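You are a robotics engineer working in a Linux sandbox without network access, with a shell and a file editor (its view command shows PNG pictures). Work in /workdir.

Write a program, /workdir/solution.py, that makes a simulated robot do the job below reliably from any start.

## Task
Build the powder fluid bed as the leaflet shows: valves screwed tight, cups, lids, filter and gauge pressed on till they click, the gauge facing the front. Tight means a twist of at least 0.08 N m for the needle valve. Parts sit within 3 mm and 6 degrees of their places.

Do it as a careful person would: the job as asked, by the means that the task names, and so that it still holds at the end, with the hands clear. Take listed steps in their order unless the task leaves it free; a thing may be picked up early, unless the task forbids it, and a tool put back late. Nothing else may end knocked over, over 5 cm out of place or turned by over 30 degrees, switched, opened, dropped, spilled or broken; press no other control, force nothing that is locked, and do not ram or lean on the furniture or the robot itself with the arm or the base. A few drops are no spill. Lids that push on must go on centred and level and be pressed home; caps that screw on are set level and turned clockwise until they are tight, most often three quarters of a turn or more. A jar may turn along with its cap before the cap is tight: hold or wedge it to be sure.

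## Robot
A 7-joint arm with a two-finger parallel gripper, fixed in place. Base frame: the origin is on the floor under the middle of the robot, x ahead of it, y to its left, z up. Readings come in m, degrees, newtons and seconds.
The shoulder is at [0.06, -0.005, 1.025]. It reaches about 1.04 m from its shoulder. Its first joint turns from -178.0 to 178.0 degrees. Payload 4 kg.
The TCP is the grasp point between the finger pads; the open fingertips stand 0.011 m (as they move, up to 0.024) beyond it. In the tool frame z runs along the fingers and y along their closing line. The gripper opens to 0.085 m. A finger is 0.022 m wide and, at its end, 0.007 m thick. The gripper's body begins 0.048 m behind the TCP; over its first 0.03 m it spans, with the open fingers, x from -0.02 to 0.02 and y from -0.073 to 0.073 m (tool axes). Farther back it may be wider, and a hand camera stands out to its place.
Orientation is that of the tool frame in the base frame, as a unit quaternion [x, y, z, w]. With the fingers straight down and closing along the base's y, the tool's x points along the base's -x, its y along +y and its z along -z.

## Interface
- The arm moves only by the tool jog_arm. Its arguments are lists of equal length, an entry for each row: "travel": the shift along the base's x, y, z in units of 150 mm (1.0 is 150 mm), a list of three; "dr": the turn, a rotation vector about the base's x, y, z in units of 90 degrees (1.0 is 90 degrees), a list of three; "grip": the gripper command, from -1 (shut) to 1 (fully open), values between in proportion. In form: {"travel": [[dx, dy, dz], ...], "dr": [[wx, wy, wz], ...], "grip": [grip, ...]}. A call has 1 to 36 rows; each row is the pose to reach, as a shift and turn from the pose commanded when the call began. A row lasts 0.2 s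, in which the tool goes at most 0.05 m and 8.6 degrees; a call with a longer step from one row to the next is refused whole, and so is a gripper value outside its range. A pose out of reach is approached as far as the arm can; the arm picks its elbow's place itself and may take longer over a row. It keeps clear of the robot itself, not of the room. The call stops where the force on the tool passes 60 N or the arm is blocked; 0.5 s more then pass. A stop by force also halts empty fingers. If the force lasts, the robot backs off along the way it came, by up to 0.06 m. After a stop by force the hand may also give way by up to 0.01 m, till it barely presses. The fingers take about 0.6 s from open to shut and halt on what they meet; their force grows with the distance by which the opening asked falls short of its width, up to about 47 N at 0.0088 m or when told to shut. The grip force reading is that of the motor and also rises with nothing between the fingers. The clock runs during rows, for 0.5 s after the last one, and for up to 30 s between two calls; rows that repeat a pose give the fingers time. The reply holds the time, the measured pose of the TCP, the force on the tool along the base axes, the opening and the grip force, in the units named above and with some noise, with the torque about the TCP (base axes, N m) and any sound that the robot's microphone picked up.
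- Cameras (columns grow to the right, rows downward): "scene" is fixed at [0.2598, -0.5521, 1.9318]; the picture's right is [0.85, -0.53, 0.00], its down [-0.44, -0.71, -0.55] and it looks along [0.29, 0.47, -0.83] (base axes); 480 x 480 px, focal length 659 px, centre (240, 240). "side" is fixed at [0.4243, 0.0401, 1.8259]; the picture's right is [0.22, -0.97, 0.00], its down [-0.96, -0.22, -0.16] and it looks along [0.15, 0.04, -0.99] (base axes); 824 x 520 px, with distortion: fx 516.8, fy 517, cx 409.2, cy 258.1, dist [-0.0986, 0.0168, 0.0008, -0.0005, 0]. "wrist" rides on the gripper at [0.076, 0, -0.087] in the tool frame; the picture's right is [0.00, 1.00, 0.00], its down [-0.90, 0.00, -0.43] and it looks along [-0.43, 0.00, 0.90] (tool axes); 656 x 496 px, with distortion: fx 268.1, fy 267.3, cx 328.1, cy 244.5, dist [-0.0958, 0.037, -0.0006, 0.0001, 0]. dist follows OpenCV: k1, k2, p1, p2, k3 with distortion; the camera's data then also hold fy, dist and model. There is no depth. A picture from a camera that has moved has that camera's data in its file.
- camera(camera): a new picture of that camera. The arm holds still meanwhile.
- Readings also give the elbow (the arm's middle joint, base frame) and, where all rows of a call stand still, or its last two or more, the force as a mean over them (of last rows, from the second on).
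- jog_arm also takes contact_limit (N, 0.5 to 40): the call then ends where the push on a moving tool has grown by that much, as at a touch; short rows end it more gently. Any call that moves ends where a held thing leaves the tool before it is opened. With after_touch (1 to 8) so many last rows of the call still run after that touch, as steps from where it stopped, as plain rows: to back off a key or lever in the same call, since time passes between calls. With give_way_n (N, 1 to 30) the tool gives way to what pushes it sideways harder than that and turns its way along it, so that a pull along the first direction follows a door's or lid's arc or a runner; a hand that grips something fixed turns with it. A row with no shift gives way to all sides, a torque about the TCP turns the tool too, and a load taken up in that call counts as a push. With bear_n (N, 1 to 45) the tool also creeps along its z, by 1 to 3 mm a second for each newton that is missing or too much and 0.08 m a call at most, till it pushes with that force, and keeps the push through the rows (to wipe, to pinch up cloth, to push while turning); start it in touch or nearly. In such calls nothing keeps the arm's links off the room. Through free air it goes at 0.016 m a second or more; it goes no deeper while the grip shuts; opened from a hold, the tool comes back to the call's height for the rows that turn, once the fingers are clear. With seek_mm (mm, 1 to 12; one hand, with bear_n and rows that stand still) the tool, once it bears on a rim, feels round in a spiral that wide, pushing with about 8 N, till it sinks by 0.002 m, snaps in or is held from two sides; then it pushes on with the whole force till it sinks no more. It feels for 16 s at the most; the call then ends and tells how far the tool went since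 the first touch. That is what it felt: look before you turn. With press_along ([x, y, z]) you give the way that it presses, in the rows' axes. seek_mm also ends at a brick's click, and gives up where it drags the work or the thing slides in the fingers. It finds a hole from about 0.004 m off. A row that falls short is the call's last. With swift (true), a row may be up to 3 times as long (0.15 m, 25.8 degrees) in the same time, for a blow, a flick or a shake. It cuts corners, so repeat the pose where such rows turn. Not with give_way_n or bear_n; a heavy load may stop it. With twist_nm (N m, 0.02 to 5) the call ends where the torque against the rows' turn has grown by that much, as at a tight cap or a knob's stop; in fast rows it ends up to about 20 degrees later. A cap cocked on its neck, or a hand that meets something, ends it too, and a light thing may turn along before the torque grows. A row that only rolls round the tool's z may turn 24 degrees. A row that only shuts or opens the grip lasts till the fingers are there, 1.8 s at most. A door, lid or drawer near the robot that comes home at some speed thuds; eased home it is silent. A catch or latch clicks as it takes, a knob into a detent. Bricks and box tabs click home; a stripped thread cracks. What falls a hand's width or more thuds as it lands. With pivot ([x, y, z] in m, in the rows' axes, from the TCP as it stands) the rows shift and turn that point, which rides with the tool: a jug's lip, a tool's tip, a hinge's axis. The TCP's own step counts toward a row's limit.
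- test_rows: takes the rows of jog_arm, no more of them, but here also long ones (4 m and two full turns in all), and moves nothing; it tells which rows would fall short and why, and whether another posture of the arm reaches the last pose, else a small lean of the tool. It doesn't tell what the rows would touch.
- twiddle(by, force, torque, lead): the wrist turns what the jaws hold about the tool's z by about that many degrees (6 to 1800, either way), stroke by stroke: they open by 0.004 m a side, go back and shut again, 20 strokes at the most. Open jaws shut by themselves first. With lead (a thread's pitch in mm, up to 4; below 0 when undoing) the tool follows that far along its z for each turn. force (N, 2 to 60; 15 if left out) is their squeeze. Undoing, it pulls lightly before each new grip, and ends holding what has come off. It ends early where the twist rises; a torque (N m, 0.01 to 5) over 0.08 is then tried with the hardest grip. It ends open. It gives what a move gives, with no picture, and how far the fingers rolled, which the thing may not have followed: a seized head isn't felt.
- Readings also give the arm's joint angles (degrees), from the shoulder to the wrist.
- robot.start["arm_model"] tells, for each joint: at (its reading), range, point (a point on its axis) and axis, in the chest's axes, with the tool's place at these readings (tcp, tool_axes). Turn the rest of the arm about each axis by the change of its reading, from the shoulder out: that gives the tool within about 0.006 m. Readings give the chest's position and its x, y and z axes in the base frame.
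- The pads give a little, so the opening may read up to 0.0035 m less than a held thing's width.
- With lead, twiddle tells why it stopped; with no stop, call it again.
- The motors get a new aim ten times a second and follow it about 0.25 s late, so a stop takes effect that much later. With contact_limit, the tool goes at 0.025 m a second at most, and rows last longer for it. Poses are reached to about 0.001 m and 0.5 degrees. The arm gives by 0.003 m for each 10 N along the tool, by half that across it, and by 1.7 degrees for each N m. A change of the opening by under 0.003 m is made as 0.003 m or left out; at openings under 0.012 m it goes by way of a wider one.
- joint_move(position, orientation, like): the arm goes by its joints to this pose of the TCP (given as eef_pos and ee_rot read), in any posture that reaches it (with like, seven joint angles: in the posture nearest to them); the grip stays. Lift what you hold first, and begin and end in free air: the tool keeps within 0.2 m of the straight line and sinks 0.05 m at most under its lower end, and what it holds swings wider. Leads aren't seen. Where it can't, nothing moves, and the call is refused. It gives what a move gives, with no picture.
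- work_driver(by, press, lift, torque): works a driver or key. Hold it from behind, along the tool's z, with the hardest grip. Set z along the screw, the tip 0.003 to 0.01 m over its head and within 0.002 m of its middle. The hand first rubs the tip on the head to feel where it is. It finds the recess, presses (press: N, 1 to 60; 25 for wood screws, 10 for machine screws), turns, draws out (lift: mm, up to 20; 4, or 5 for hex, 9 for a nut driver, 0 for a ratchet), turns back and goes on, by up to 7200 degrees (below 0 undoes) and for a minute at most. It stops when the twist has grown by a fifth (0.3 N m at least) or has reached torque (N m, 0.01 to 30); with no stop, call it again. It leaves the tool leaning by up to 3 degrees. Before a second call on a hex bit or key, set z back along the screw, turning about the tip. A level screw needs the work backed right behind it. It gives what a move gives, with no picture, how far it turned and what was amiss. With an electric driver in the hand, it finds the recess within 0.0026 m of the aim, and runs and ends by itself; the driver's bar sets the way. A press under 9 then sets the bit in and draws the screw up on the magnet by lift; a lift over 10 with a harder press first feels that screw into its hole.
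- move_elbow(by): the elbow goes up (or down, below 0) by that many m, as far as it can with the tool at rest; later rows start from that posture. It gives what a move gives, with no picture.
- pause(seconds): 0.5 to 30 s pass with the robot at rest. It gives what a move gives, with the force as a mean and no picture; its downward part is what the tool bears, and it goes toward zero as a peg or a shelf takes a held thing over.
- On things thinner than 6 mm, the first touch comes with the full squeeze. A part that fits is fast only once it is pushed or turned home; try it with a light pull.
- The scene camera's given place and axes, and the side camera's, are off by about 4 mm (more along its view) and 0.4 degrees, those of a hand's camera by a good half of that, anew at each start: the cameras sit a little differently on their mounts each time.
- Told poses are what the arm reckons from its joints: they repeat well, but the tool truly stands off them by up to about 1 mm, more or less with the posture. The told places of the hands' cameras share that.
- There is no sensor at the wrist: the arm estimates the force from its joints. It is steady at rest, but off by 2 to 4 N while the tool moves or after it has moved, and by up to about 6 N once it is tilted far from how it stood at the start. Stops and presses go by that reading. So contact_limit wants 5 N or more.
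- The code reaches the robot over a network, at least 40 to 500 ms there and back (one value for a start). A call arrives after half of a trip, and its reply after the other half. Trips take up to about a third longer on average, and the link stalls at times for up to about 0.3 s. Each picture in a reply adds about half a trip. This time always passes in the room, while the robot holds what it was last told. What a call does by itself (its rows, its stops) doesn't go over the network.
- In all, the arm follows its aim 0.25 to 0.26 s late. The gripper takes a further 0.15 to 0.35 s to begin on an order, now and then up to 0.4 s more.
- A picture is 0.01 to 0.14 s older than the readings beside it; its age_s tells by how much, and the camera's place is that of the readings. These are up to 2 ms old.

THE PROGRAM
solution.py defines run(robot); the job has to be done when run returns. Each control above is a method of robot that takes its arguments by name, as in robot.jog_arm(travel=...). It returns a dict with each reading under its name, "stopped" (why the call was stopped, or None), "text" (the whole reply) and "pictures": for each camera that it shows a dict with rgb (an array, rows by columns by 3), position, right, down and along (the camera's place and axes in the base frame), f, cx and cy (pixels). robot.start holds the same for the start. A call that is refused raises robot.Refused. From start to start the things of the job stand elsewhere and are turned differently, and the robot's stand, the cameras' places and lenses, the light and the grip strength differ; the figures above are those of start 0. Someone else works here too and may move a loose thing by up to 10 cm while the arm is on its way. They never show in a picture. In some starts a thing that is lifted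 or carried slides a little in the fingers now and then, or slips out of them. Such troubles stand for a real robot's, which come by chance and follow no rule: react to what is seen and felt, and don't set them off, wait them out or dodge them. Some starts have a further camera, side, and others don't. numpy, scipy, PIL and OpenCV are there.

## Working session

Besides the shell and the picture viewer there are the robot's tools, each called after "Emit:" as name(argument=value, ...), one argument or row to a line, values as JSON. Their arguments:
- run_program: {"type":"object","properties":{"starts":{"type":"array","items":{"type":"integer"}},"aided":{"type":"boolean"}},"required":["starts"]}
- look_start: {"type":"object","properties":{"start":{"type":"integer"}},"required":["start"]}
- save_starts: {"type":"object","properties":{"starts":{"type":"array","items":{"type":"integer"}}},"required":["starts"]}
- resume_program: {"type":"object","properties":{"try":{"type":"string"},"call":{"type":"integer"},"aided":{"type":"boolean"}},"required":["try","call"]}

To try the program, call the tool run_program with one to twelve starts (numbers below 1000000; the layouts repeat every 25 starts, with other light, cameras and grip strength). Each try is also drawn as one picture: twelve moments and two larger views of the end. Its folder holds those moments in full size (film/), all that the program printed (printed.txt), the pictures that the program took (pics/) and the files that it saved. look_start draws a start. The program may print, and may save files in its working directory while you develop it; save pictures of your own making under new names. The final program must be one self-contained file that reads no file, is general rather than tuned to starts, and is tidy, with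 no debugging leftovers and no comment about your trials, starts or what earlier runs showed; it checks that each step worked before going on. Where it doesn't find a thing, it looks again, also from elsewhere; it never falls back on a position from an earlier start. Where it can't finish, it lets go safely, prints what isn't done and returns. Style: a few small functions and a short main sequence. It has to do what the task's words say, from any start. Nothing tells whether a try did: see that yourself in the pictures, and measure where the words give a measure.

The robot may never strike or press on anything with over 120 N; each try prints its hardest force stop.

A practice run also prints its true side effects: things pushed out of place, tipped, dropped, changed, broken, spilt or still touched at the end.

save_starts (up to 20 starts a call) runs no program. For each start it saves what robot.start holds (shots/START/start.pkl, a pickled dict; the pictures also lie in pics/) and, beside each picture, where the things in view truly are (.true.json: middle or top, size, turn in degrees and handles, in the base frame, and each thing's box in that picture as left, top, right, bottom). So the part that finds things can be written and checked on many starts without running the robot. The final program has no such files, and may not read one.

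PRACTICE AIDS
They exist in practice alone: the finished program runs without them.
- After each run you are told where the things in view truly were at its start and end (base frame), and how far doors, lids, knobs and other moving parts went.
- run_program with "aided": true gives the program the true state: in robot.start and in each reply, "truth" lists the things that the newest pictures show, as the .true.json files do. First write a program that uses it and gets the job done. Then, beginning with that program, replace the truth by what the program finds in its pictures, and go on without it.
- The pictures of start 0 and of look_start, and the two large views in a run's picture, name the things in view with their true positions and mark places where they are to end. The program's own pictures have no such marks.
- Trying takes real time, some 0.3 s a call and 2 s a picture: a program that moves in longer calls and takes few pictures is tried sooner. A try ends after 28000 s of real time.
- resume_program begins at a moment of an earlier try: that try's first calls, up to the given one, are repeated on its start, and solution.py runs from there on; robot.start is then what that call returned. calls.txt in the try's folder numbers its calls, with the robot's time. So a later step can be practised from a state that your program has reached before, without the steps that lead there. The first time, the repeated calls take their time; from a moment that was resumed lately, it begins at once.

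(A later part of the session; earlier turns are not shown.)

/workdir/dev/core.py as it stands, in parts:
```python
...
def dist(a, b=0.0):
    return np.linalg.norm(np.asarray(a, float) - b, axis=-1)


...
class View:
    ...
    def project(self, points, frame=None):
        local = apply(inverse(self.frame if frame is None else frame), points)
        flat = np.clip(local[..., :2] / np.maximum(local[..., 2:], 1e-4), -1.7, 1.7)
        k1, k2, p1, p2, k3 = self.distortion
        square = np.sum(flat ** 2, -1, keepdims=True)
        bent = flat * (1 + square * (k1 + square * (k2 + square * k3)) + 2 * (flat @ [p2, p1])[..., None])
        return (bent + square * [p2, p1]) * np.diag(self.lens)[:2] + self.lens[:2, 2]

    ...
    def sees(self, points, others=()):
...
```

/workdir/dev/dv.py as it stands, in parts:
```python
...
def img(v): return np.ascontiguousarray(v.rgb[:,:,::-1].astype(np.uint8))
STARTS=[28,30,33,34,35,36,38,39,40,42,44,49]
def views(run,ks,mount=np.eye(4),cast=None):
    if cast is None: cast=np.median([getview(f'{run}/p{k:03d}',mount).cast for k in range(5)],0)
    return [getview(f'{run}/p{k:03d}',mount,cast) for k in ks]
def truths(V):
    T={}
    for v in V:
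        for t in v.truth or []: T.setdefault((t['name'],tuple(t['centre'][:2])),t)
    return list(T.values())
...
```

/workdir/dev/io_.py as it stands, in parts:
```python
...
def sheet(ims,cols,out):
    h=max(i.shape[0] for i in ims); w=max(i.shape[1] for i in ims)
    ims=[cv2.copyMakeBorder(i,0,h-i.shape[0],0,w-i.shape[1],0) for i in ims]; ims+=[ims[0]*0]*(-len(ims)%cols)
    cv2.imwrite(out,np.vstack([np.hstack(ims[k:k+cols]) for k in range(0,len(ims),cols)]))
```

```bash
cd /workdir; cat src/g_arm.py dev/hook.py dev/x_collect.py dev/dv.py dev/t_find.py
```

```text
# ---------------------------------------------------------------- the arm

SHOULDER = np.array([0.06, 0, 1.025])
UPPER_ARM, FOREARM, WRIST_TO_TCP = 0.4208, 0.3144, 0.3095
FULL_OPENING = 0.085


def outward(point):
    return unit((point - SHOULDER) * [1, 1, 0])


def unrolled_x(position, pointing):
    """The tool's x axis at zero roll, with the camera on the side away from the robot."""
    out = outward(position - WRIST_TO_TCP * pointing)
    return unit(out - np.sum(out * pointing, -1, keepdims=True) / (1 - pointing[..., 2:]) * (pointing - Z))


def hand_pose(position, pointing, roll=0.0):
    x = apply(spin(pointing, roll), unrolled_x(position, pointing))
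    return pose(position, np.column_stack([x, np.cross(pointing, x), pointing]))


def leaning(position, lean, roll=0.0):
    """A hand pose that points down, leaning away from the robot by so many degrees."""
    return hand_pose(np.asarray(position), unit(np.tan(np.radians(lean)) * outward(position) - Z), roll)


def roll_of(tools):
    x = unrolled_x(tools[..., :3, 3], tools[..., :3, 2])
    return np.degrees(np.arctan2(-np.sum(x * tools[..., :3, 1], -1), np.sum(x * tools[..., :3, 0], -1)))


def strain(tools):
    """How near the arm comes to its limits of reach, bend and roll: 0 at ease, 1 at a limit."""
    pointing = tools[..., :3, 2]
    wrist = tools[..., :3, 3] - WRIST_TO_TCP * pointing - SHOULDER
    reach, toward = dist(wrist)[..., None], unit(wrist)
    along = np.minimum((UPPER_ARM ** 2 - FOREARM ** 2 + reach ** 2) / (2 * reach), UPPER_ARM)
    elbow = along * toward + np.sqrt(UPPER_ARM ** 2 - along ** 2) * unit(Z - toward[..., 2:] * toward)
    loads = [(reach[..., 0] - 0.67) / 0.054, (0.33 - reach[..., 0]) / 0.06,
             (angle(wrist - elbow, pointing) - 90) / 18, (np.abs(roll_of(tools)) - 110) / 48]
    return np.maximum(np.max(loads, axis=0), 0)


def between(start, end, step=0.04, turn=7.5):
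    """Poses from one to another, never rolling through the wrist's stop."""
    rolls, pointing = (roll_of(start), roll_of(end)), (start[:3, 2], end[:3, 2])
    count = 1 + int(max(dist(end[:3, 3], start[:3, 3]) / step, np.hypot(angle(*pointing), rolls[1] - rolls[0]) / turn))
    while True:
        tools = [hand_pose(start[:3, 3] + share * (end - start)[:3, 3],
                           unit(pointing[0] + share * (pointing[1] - pointing[0])), np.interp(share, (0, 1), rolls))
                 for share in np.linspace(0, 1, count + 1)]
        if all(dist(rotation_between(a, b)) < turn for a, b in zip(tools, tools[1:])):
            return tools[1:]
        count += 1


class Arm:
    """The robot's controls, and what it told last."""

    def __init__(self, robot):
        self.robot, self.snaps = robot, 0
        self.note(robot.start)
        self.opening = FULL_OPENING

    def note(self, reply):
        self.tool = pose(reply["eef_pos"], Rotation.from_quat(reply["ee_rot"]).as_matrix())
        self.width, self.torque = reply["width"], np.array(reply["wrist_torque"])
        self.force = np.array(reply.get("mean force", reply["contact_force"]))
        self.snaps += len(re.findall(r"heard:.*(snap|click)", reply["text"]))
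        return not reply.get("stopped")

    def jog(self, shifts, turns=None, **options):
        """Runs rows of shifts in m and turns in degrees; tells whether nothing stopped them."""
        shifts = np.array(shifts, float)
        turns = np.zeros_like(shifts) if turns is None else np.array(turns, float)
        grip = float(np.clip(2 * self.opening / FULL_OPENING - 1, -1, 1))
        return self.note(self.robot.jog_arm(travel=(shifts / 0.15).tolist(), dr=(turns / 90).tolist(),
                                            grip=[grip] * len(shifts), **options))

    def follow(self, tools):
        for first in range(0, len(tools), 20):
            rows = tools[first:first + 20]
            if not self.jog([row[:3, 3] - self.tool[:3, 3] for row in rows],
                            [rotation_between(self.tool, row) for row in rows]):
                return False
            if dist(self.tool[:3, 3], rows[-1][:3, 3]) > 8 * MM or dist(rotation_between(self.tool, rows[-1])) > 4:
                return False
        return True

    def settle(self, goal, tolerance=0.45 * MM):
        """Brings the tool exactly to a pose close by."""
        for _ in range(5):
            if dist(self.tool[:3, 3], goal[:3, 3]) > tolerance or dist(rotation_between(self.tool, goal)) > 0.7:
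                self.follow(between(self.tool, goal, step=0.02))

    def shift(self, by, step=0.015, **options):
        return self.jog(np.linspace(0, by, 2 + int(dist(by) / step))[1:], **options)

    def grip(self, opening):
        self.opening = opening
        self.jog(np.zeros((2, 3)))

    def bear_down(self, newtons, rows=10, **options):
        return self.jog(np.zeros((rows, 3)), bear_n=newtons, press_along=[0, 0, -1], **options)

    def unwind(self):
        """Goes to a plain posture, elbow up, high over the middle of the table."""
        goal = leaning([0.52, 0, 1.05], 0)
        try:
            self.note(self.robot.joint_move(position=goal[:3, 3].tolist(), like=[0, 20, 0, 82, 0, 78, 0],
                                            orientation=Rotation.from_matrix(goal[:3, :3]).as_quat().tolist()))
        except self.robot.Refused:
            self.follow(between(self.tool, goal))
import pickle as _pk, copy as _cp, time as _tm
class Spy:
    def __init__(s,r): s.__dict__['r']=r; s.__dict__['n']=0; s.__dict__['calls']=0; s.__dict__['last']=r.start; s.__dict__['log']=open('log.txt','w')
    def say(s,*a): print(*a,file=s.log,flush=True)
    def __getattr__(s,k):
        f=getattr(s.r,k)
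        if k in('start','Refused'): return f
        def g(**kw):
            r=f(**kw); s.calls+=1
            if k=='camera':
                q=_cp.deepcopy(r); q['last']={a:b for a,b in s.last.items() if a not in('pictures','truth')}; p=q['pictures'][kw['camera']]; p['rgb']=cv2.imencode('.png',p['rgb'])[1]
                _pk.dump(q,open(f'p{s.n:03d}.pkl','wb')); s.say(f'#{s.calls} pic {s.n}'); s.n+=1
            elif 'eef_pos' in r:
                s.last=r; known=('time','eef_pos','ee_rot','contact_force','wrist_torque','width','gripper_force','joint angles','elbow','chest','joints allow','mean force')
                o={a:b for a,b in kw.items() if a not in('travel','dr','grip','press_along','position','orientation','like','pivot')}
                s.say(f"#{s.calls} {k[:5]}{len(kw.get('grip',[]))} t{r['time']:.0f} p{np.round(np.array(r['eef_pos'])*1000,1).tolist()} F{r['contact_force']} Tz{r['wrist_torque'][2]} w{r['width']*1000:.1f} j{np.round(r['joint angles']).astype(int).tolist()}".replace(', ',','),o or '',[l[:70] for l in r['text'].splitlines() if not l.startswith(known)] or '')
            return r
        return g
def run(robot):
    robot=Spy(robot); arm=Arm(robot); arm.unwind(); T=list(robot.start['truth'])
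    for az,lean in ((42,20),(20,32),(0,18),(-20,32),(-42,20)):
        p=np.array([0.06+0.56*np.cos(np.radians(az)),0.56*np.sin(np.radians(az)),1.03]); arm.follow(between(arm.tool,leaning(p,lean))); T+=robot.camera(camera='wrist')['truth']
    get=lambda n:np.mean([t['centre'] for t in T if t['name']==n],0)
    def look(c,roll,h,lean=0,back=0.02):
        for lean in range(lean,50,3):
            g=leaning([c[0],c[1],h],lean,roll); g=shifted(g,(-g[:3,2]*(h-.77)*np.tan(np.radians(lean))*.5-g[:3,0]*back)*[1,1,0])
            if strain(g)<0.6 or (abs(roll)>130 and lean>10): break
        arm.follow(between(arm.tool,g)); robot.camera(camera='wrist')
    b=get('fluid bed base'); b[0]=min(b[0],.68)
    for roll,lean in ((-120,0),(0,0),(0,20),(120,0)): look(b,roll,.89,lean)
    look(get('needle valve'),60,.87); look(get('cup lid'),-30,.87); look(get('air gauge'),-30,.885)
    arm.follow(between(arm.tool,leaning([.55,0,.93],0)))
    look(get('porous disc'),30,.87); look(get('powder cup'),-60,.89)
import os; os.environ['OMP_NUM_THREADS']=os.environ['OPENBLAS_NUM_THREADS']='1'
import sys,glob,time; sys.path[:0]=['/workdir/dev']
from core import *
from io_ import *
Q,B=pickle.load(open('/workdir/dev/ba.pkl','rb'))
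def toolof(last): return pose(last['eef_pos'],Rotation.from_quat(last['ee_rot']).as_matrix())
def getview(f,mount=True,cast=None):
    r=load('/workdir/runs/'+f+'.pkl'); s=int(f.split('start')[1].split('/')[0])
    M=pose(Q[s][3:6],Rotation.from_rotvec(Q[s][6:]).as_matrix()) if mount is True and s in Q else np.eye(4) if isinstance(mount,bool) else mount
    v=View(r['pictures']['wrist'],toolof(r['last']),r['last']['width'],M,cast); v.truth=r.get('truth'); return v
def img(v): return np.ascontiguousarray(v.rgb[:,:,::-1].astype(np.uint8))
STARTS=[28,30,33,34,35,36,38,39,40,42,44,49]
def views(run,ks,mount=np.eye(4),cast=None):
    if cast is None: cast=np.median([getview(f'{run}/p{k:03d}',mount).cast for k in range(5)],0)
    return [getview(f'{run}/p{k:03d}',mount,cast) for k in ks]
def truths(V):
    T={}
    for v in V:
        for t in v.truth or []: T.setdefault((t['name'],tuple(t['centre'][:2])),t)
    return list(T.values())
def overlay(v,things,z=1):
    im=cv2.resize(img(v),None,fx=z,fy=z,interpolation=cv2.INTER_CUBIC)
    for t in things:
        o=visible_outline(v,t,[u for u in things if u is not t])
        for q in v.project(apply(t.frame,o[0])): cv2.circle(im,tuple(((q+.5)*z-.5).round().astype(int)),0 if z<2 else 1,(0,0,255),-1)
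    return im
def desc(t):
    a=t.frame[:3,2]; return f"{t.name:11s} {np.round(t.middle*1000,1)} tilt {angle(a,Z):.0f} yaw {np.degrees(np.arctan2(t.frame[1,0],t.frame[0,0])):.0f}"
from dv import *
import core
KIT=['valve']*3+['disc']*3+[f'{h} {k}' for k in('cup','lid') for h in HUES]+['filter','gauge']
TN={'valve':'needle valve','disc':'porous disc','cup':'powder cup','lid':'cup lid','filter':'air filter','gauge':'air gauge','base':'fluid bed base','leaflet':'fluid bed leaflet','rack board':'valve and lid board','cup board':'cup and disc board'}
def err(t,T):
    c=[u for u in T if u['name']==TN.get(t.name,TN.get(t.kind))]
    if not c: return None
    u=min(c,key=lambda u:dist(u['centre'],t.middle)); return (t.middle-u['centre'])*1000,angle(t.frame[:3,2],Z)-u['tilt'],u
def one(s):
    out=[]; t0=time.time(); V=views(f'011_start{s}',range(9)); T=truths(V[:5]); S=V[:5]
    known=search(['base'],S,[]); base=known[0]; m=calibrated_mount(base,V[5:])
    for v in S: v.remount(m)
    pickle.dump(m,open(f'/workdir/runs/011_start{s}/mount.pk','wb'))
    out.append(f"== {s} mount {np.round(m[:3,3]*1000,1)} {rotation_between(np.eye(4),m).round(2)} base {base.info} {np.round(agreement(base,V[5:],[]),2)} {err(base,T)[0].round(1)}")
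    known+=search(['leaflet'],S,known); core.REJECTED.clear()
    known+=search(KIT,S,known); rej=list(core.REJECTED); known+=search(['rack board','cup board'],S,known)
    for t in known[1:]:
        e=err(t,T); big=t.shape.radius>.1
        bad=e and (dist(e[0][:2])>(25 if t.kind=='leaflet' else 2.5) or (not big and (abs(e[0][2])>2 or abs(e[1])>4)))
        yaw=np.degrees(np.arctan2(t.frame[1,0],t.frame[0,0]))
        if e and (big or t.kind=='gauge' and e[2]['tilt']<5) and abs((yaw-e[2]['yaw']+180)%360-180)>5: bad=True
        if bad or t.info[0]<.6 or t.info[1]<.5 or '-v' in sys.argv: out.append(f"  {'BAD' if bad else '   '} {desc(t)} {tuple(map(float,t.info))} "+(f"{e[0].round(1)} {e[1]:.0f} true {e[2]['tilt']} {e[2]['yaw']}" if e else ''))
    false=[t for t in rej if all(dist(t.middle,k.middle)>.03 for k in known)]
    for t in sorted(false,key=lambda t:-t.info[0])[:2]: out.append(f'   false {desc(t)} {tuple(map(float,t.info))}')
    out.append(f'  n={len(known)} {time.time()-t0:.0f}s'); pickle.dump([(t.name,t.frame) for t in known],open(f'/workdir/runs/011_start{s}/things.pk','wb'))
    return '\n'.join(out)
if __name__=='__main__':
    import multiprocessing as mp
    for r in mp.Pool(2).imap(one,[int(a) for a in sys.argv[1:] if a!='-v'] or STARTS): print(r,flush=True)
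```

```bash
cd /workdir/dev; cat io_.py; python3 - <<'E'
from dv import *
V=views('011_start28',range(14))
a=np.vstack([np.hstack([img(V[k]) for k in r]) for r in ((0,1),(2,4))])
cv2.imwrite('/workdir/v/a.png',a)
for t in truths(V[:5]): print(t['name'],t['centre'],t.get('size'),t['tilt'],t['yaw'])
E
```

```text
import pickle,cv2,numpy as np
def load(path,cam='wrist'):
    r=pickle.load(open(path,'rb')); p=r['pictures'][cam]
    if p['rgb'].ndim<3: p['rgb']=cv2.imdecode(p['rgb'],1)
    return r
def bgr(path,cam='wrist'): return np.ascontiguousarray(load(path,cam)['pictures'][cam]['rgb'][:,:,::-1])
def sheet(ims,cols,out):
    h=max(i.shape[0] for i in ims); w=max(i.shape[1] for i in ims)
    ims=[cv2.copyMakeBorder(i,0,h-i.shape[0],0,w-i.shape[1],0) for i in ims]; ims+=[ims[0]*0]*(-len(ims)%cols)
    cv2.imwrite(out,np.vstack([np.hstack(ims[k:k+cols]) for k in range(0,len(ims),cols)]))
fluid bed base [0.678, 0.074, 0.765] [0.32, 0.14, 0.05] 0 149.0
porous disc [0.571, 0.412, 0.763] [0.034, 0.034, 0.01] 0 11.0
porous disc [0.583, 0.348, 0.763] [0.034, 0.034, 0.01] 0 11.0
porous disc [0.596, 0.283, 0.763] [0.034, 0.034, 0.01] 0 11.0
powder cup [0.742, 0.333, 0.777] [0.051, 0.051, 0.072] 91 92.0
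cup lid [0.649, -0.279, 0.765] [0.052, 0.052, 0.027] 0 -95.0
needle valve [0.584, -0.213, 0.772] [0.026, 0.026, 0.034] 0 -95.0
powder cup [0.729, 0.414, 0.777] [0.051, 0.051, 0.072] 91 -53.0
cup lid [0.642, -0.345, 0.765] [0.052, 0.052, 0.027] 0 -95.0
needle valve [0.579, -0.272, 0.772] [0.026, 0.026, 0.034] 0 -95.0
powder cup [0.658, 0.362, 0.788] [0.051, 0.051, 0.072] 0 -79.0
cup lid [0.655, -0.213, 0.765] [0.052, 0.052, 0.027] 0 -95.0
needle valve [0.573, -0.332, 0.772] [0.026, 0.026, 0.034] 0 -95.0
air gauge [0.722, -0.331, 0.787] [0.04, 0.02, 0.065] 0 -95.0
air filter [0.73, -0.241, 0.788] [0.028, 0.028, 0.067] 0 -95.0
cup and disc board [0.65, 0.361, 0.749] [0.2, 0.22, 0.018] 0 -79.0
valve and lid board [0.647, -0.279, 0.753] [0.2, 0.22, 0.027] 0 -95.0
```

View /workdir/v/a.png

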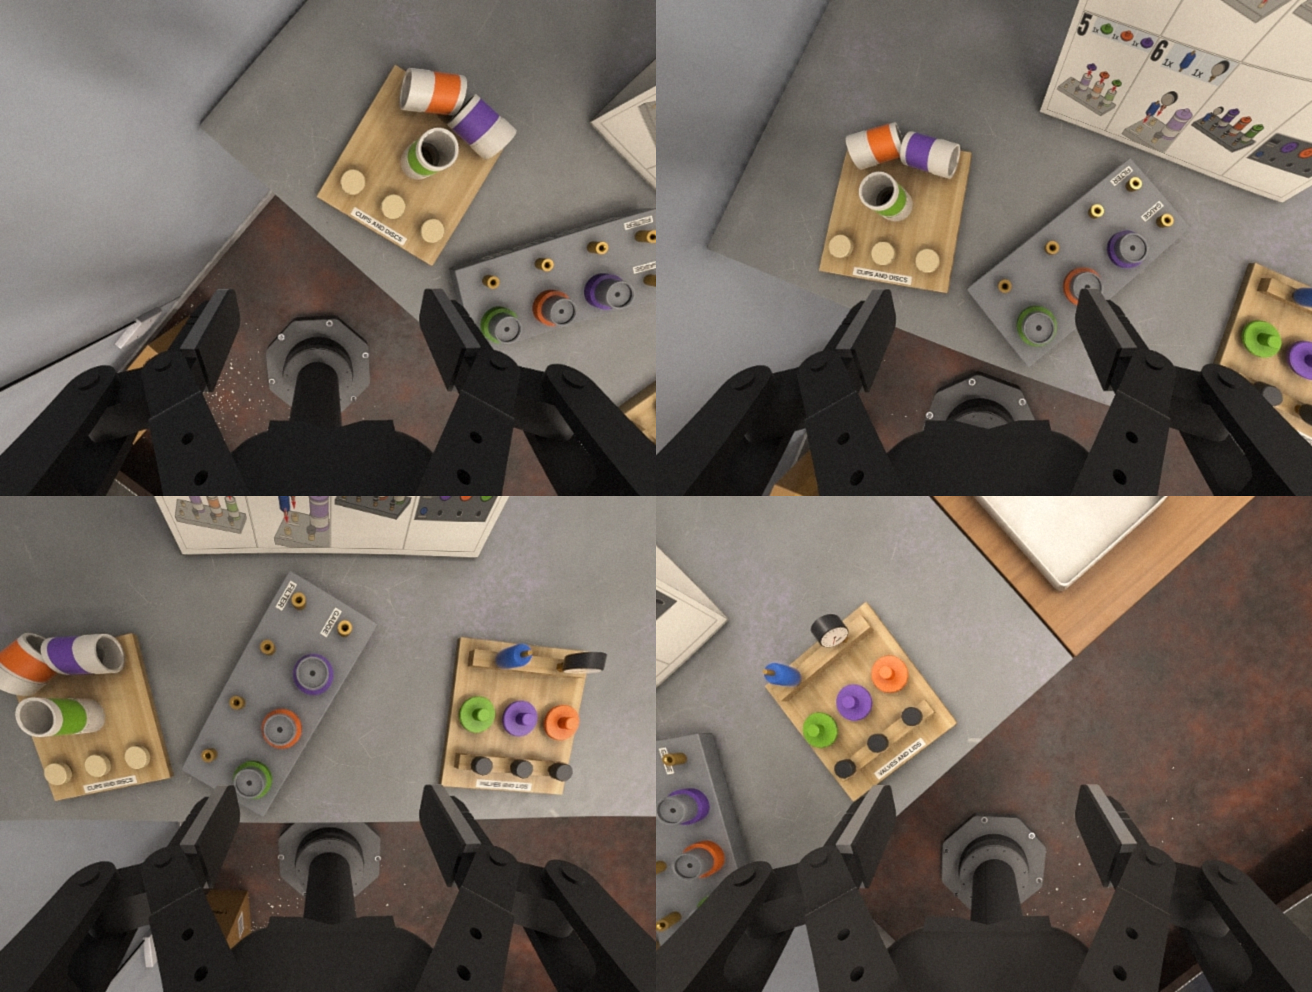

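```bash
cd /workdir/dev; cat > /tmp/k.py <<'E'
import sys; sys.path.insert(0,'/workdir/dev')
from dv import *
tiles=[]
for s in STARTS:
    V=views(f'011_start{s}',range(5)); T=truths(V); row=[]; vals=[]
    for t in T:
        if t['name'] in('needle valve','air gauge'):
            c=np.array(t['centre'])+[0,0,.015 if t['tilt']<20 else 0]
            vs=[v for v in V if v.sees(c[None])[0]]
            if not vs: continue
            v=min(vs,key=lambda v:dist(v.eye,c)); p=v.project(c).round().astype(int)
            e=cv2.copyMakeBorder(v.even,30,30,30,30,0)[p[1]:p[1]+60,p[0]:p[0]+60]
            row.append(np.clip(e[:,:,::-1]*110,0,255).astype(np.uint8))
            if t['name']=='needle valve' and t['tilt']<20:
                q=v.even[p[1]-3:p[1]+4,p[0]-3:p[0]+4].reshape(-1,3); vals.append(q)
    q=np.vstack(vals); print(s,'V',np.percentile(q.max(1),[10,50,90]).round(2),'chroma',np.percentile(q.max(1)-q.min(1),[10,50,90]).round(3),'rgb',np.median(q,0).round(2))
    tiles+=row[:4]+[row[0]*0]*(4-len(row[:4]))
sheet([cv2.resize(t,None,fx=2,fy=2,interpolation=cv2.INTER_CUBIC) for t in tiles],12,'/workdir/v/a.png')
E
python3 /tmp/k.py
```

```text
28 V [0.48 0.51 0.6 ] chroma [0.004 0.011 0.017] rgb [0.51 0.5  0.51]
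30 V [0.42 0.47 0.51] chroma [0.004 0.009 0.014] rgb [0.47 0.46 0.46]
33 V [0.43 0.46 0.5 ] chroma [0.007 0.01  0.013] rgb [0.46 0.46 0.46]
34 V [0.45 0.49 0.55] chroma [0.003 0.008 0.015] rgb [0.49 0.49 0.49]
35 V [0.47 0.51 0.55] chroma [0.006 0.01  0.015] rgb [0.51 0.5  0.5 ]
36 V [0.43 0.46 0.51] chroma [0.003 0.006 0.01 ] rgb [0.46 0.45 0.46]
38 V [0.48 0.52 0.57] chroma [0.005 0.011 0.048] rgb [0.52 0.5  0.49]
39 V [0.49 0.55 0.62] chroma [0.004 0.009 0.016] rgb [0.54 0.54 0.54]
40 V [0.51 0.56 0.59] chroma [0.007 0.011 0.052] rgb [0.56 0.53 0.52]
42 V [0.39 0.42 0.46] chroma [0.003 0.008 0.017] rgb [0.42 0.42 0.41]
44 V [0.47 0.53 0.57] chroma [0.004 0.011 0.016] rgb [0.53 0.52 0.52]
49 V [0.48 0.53 0.55] chroma [0.004 0.01  0.017] rgb [0.53 0.52 0.53]
```

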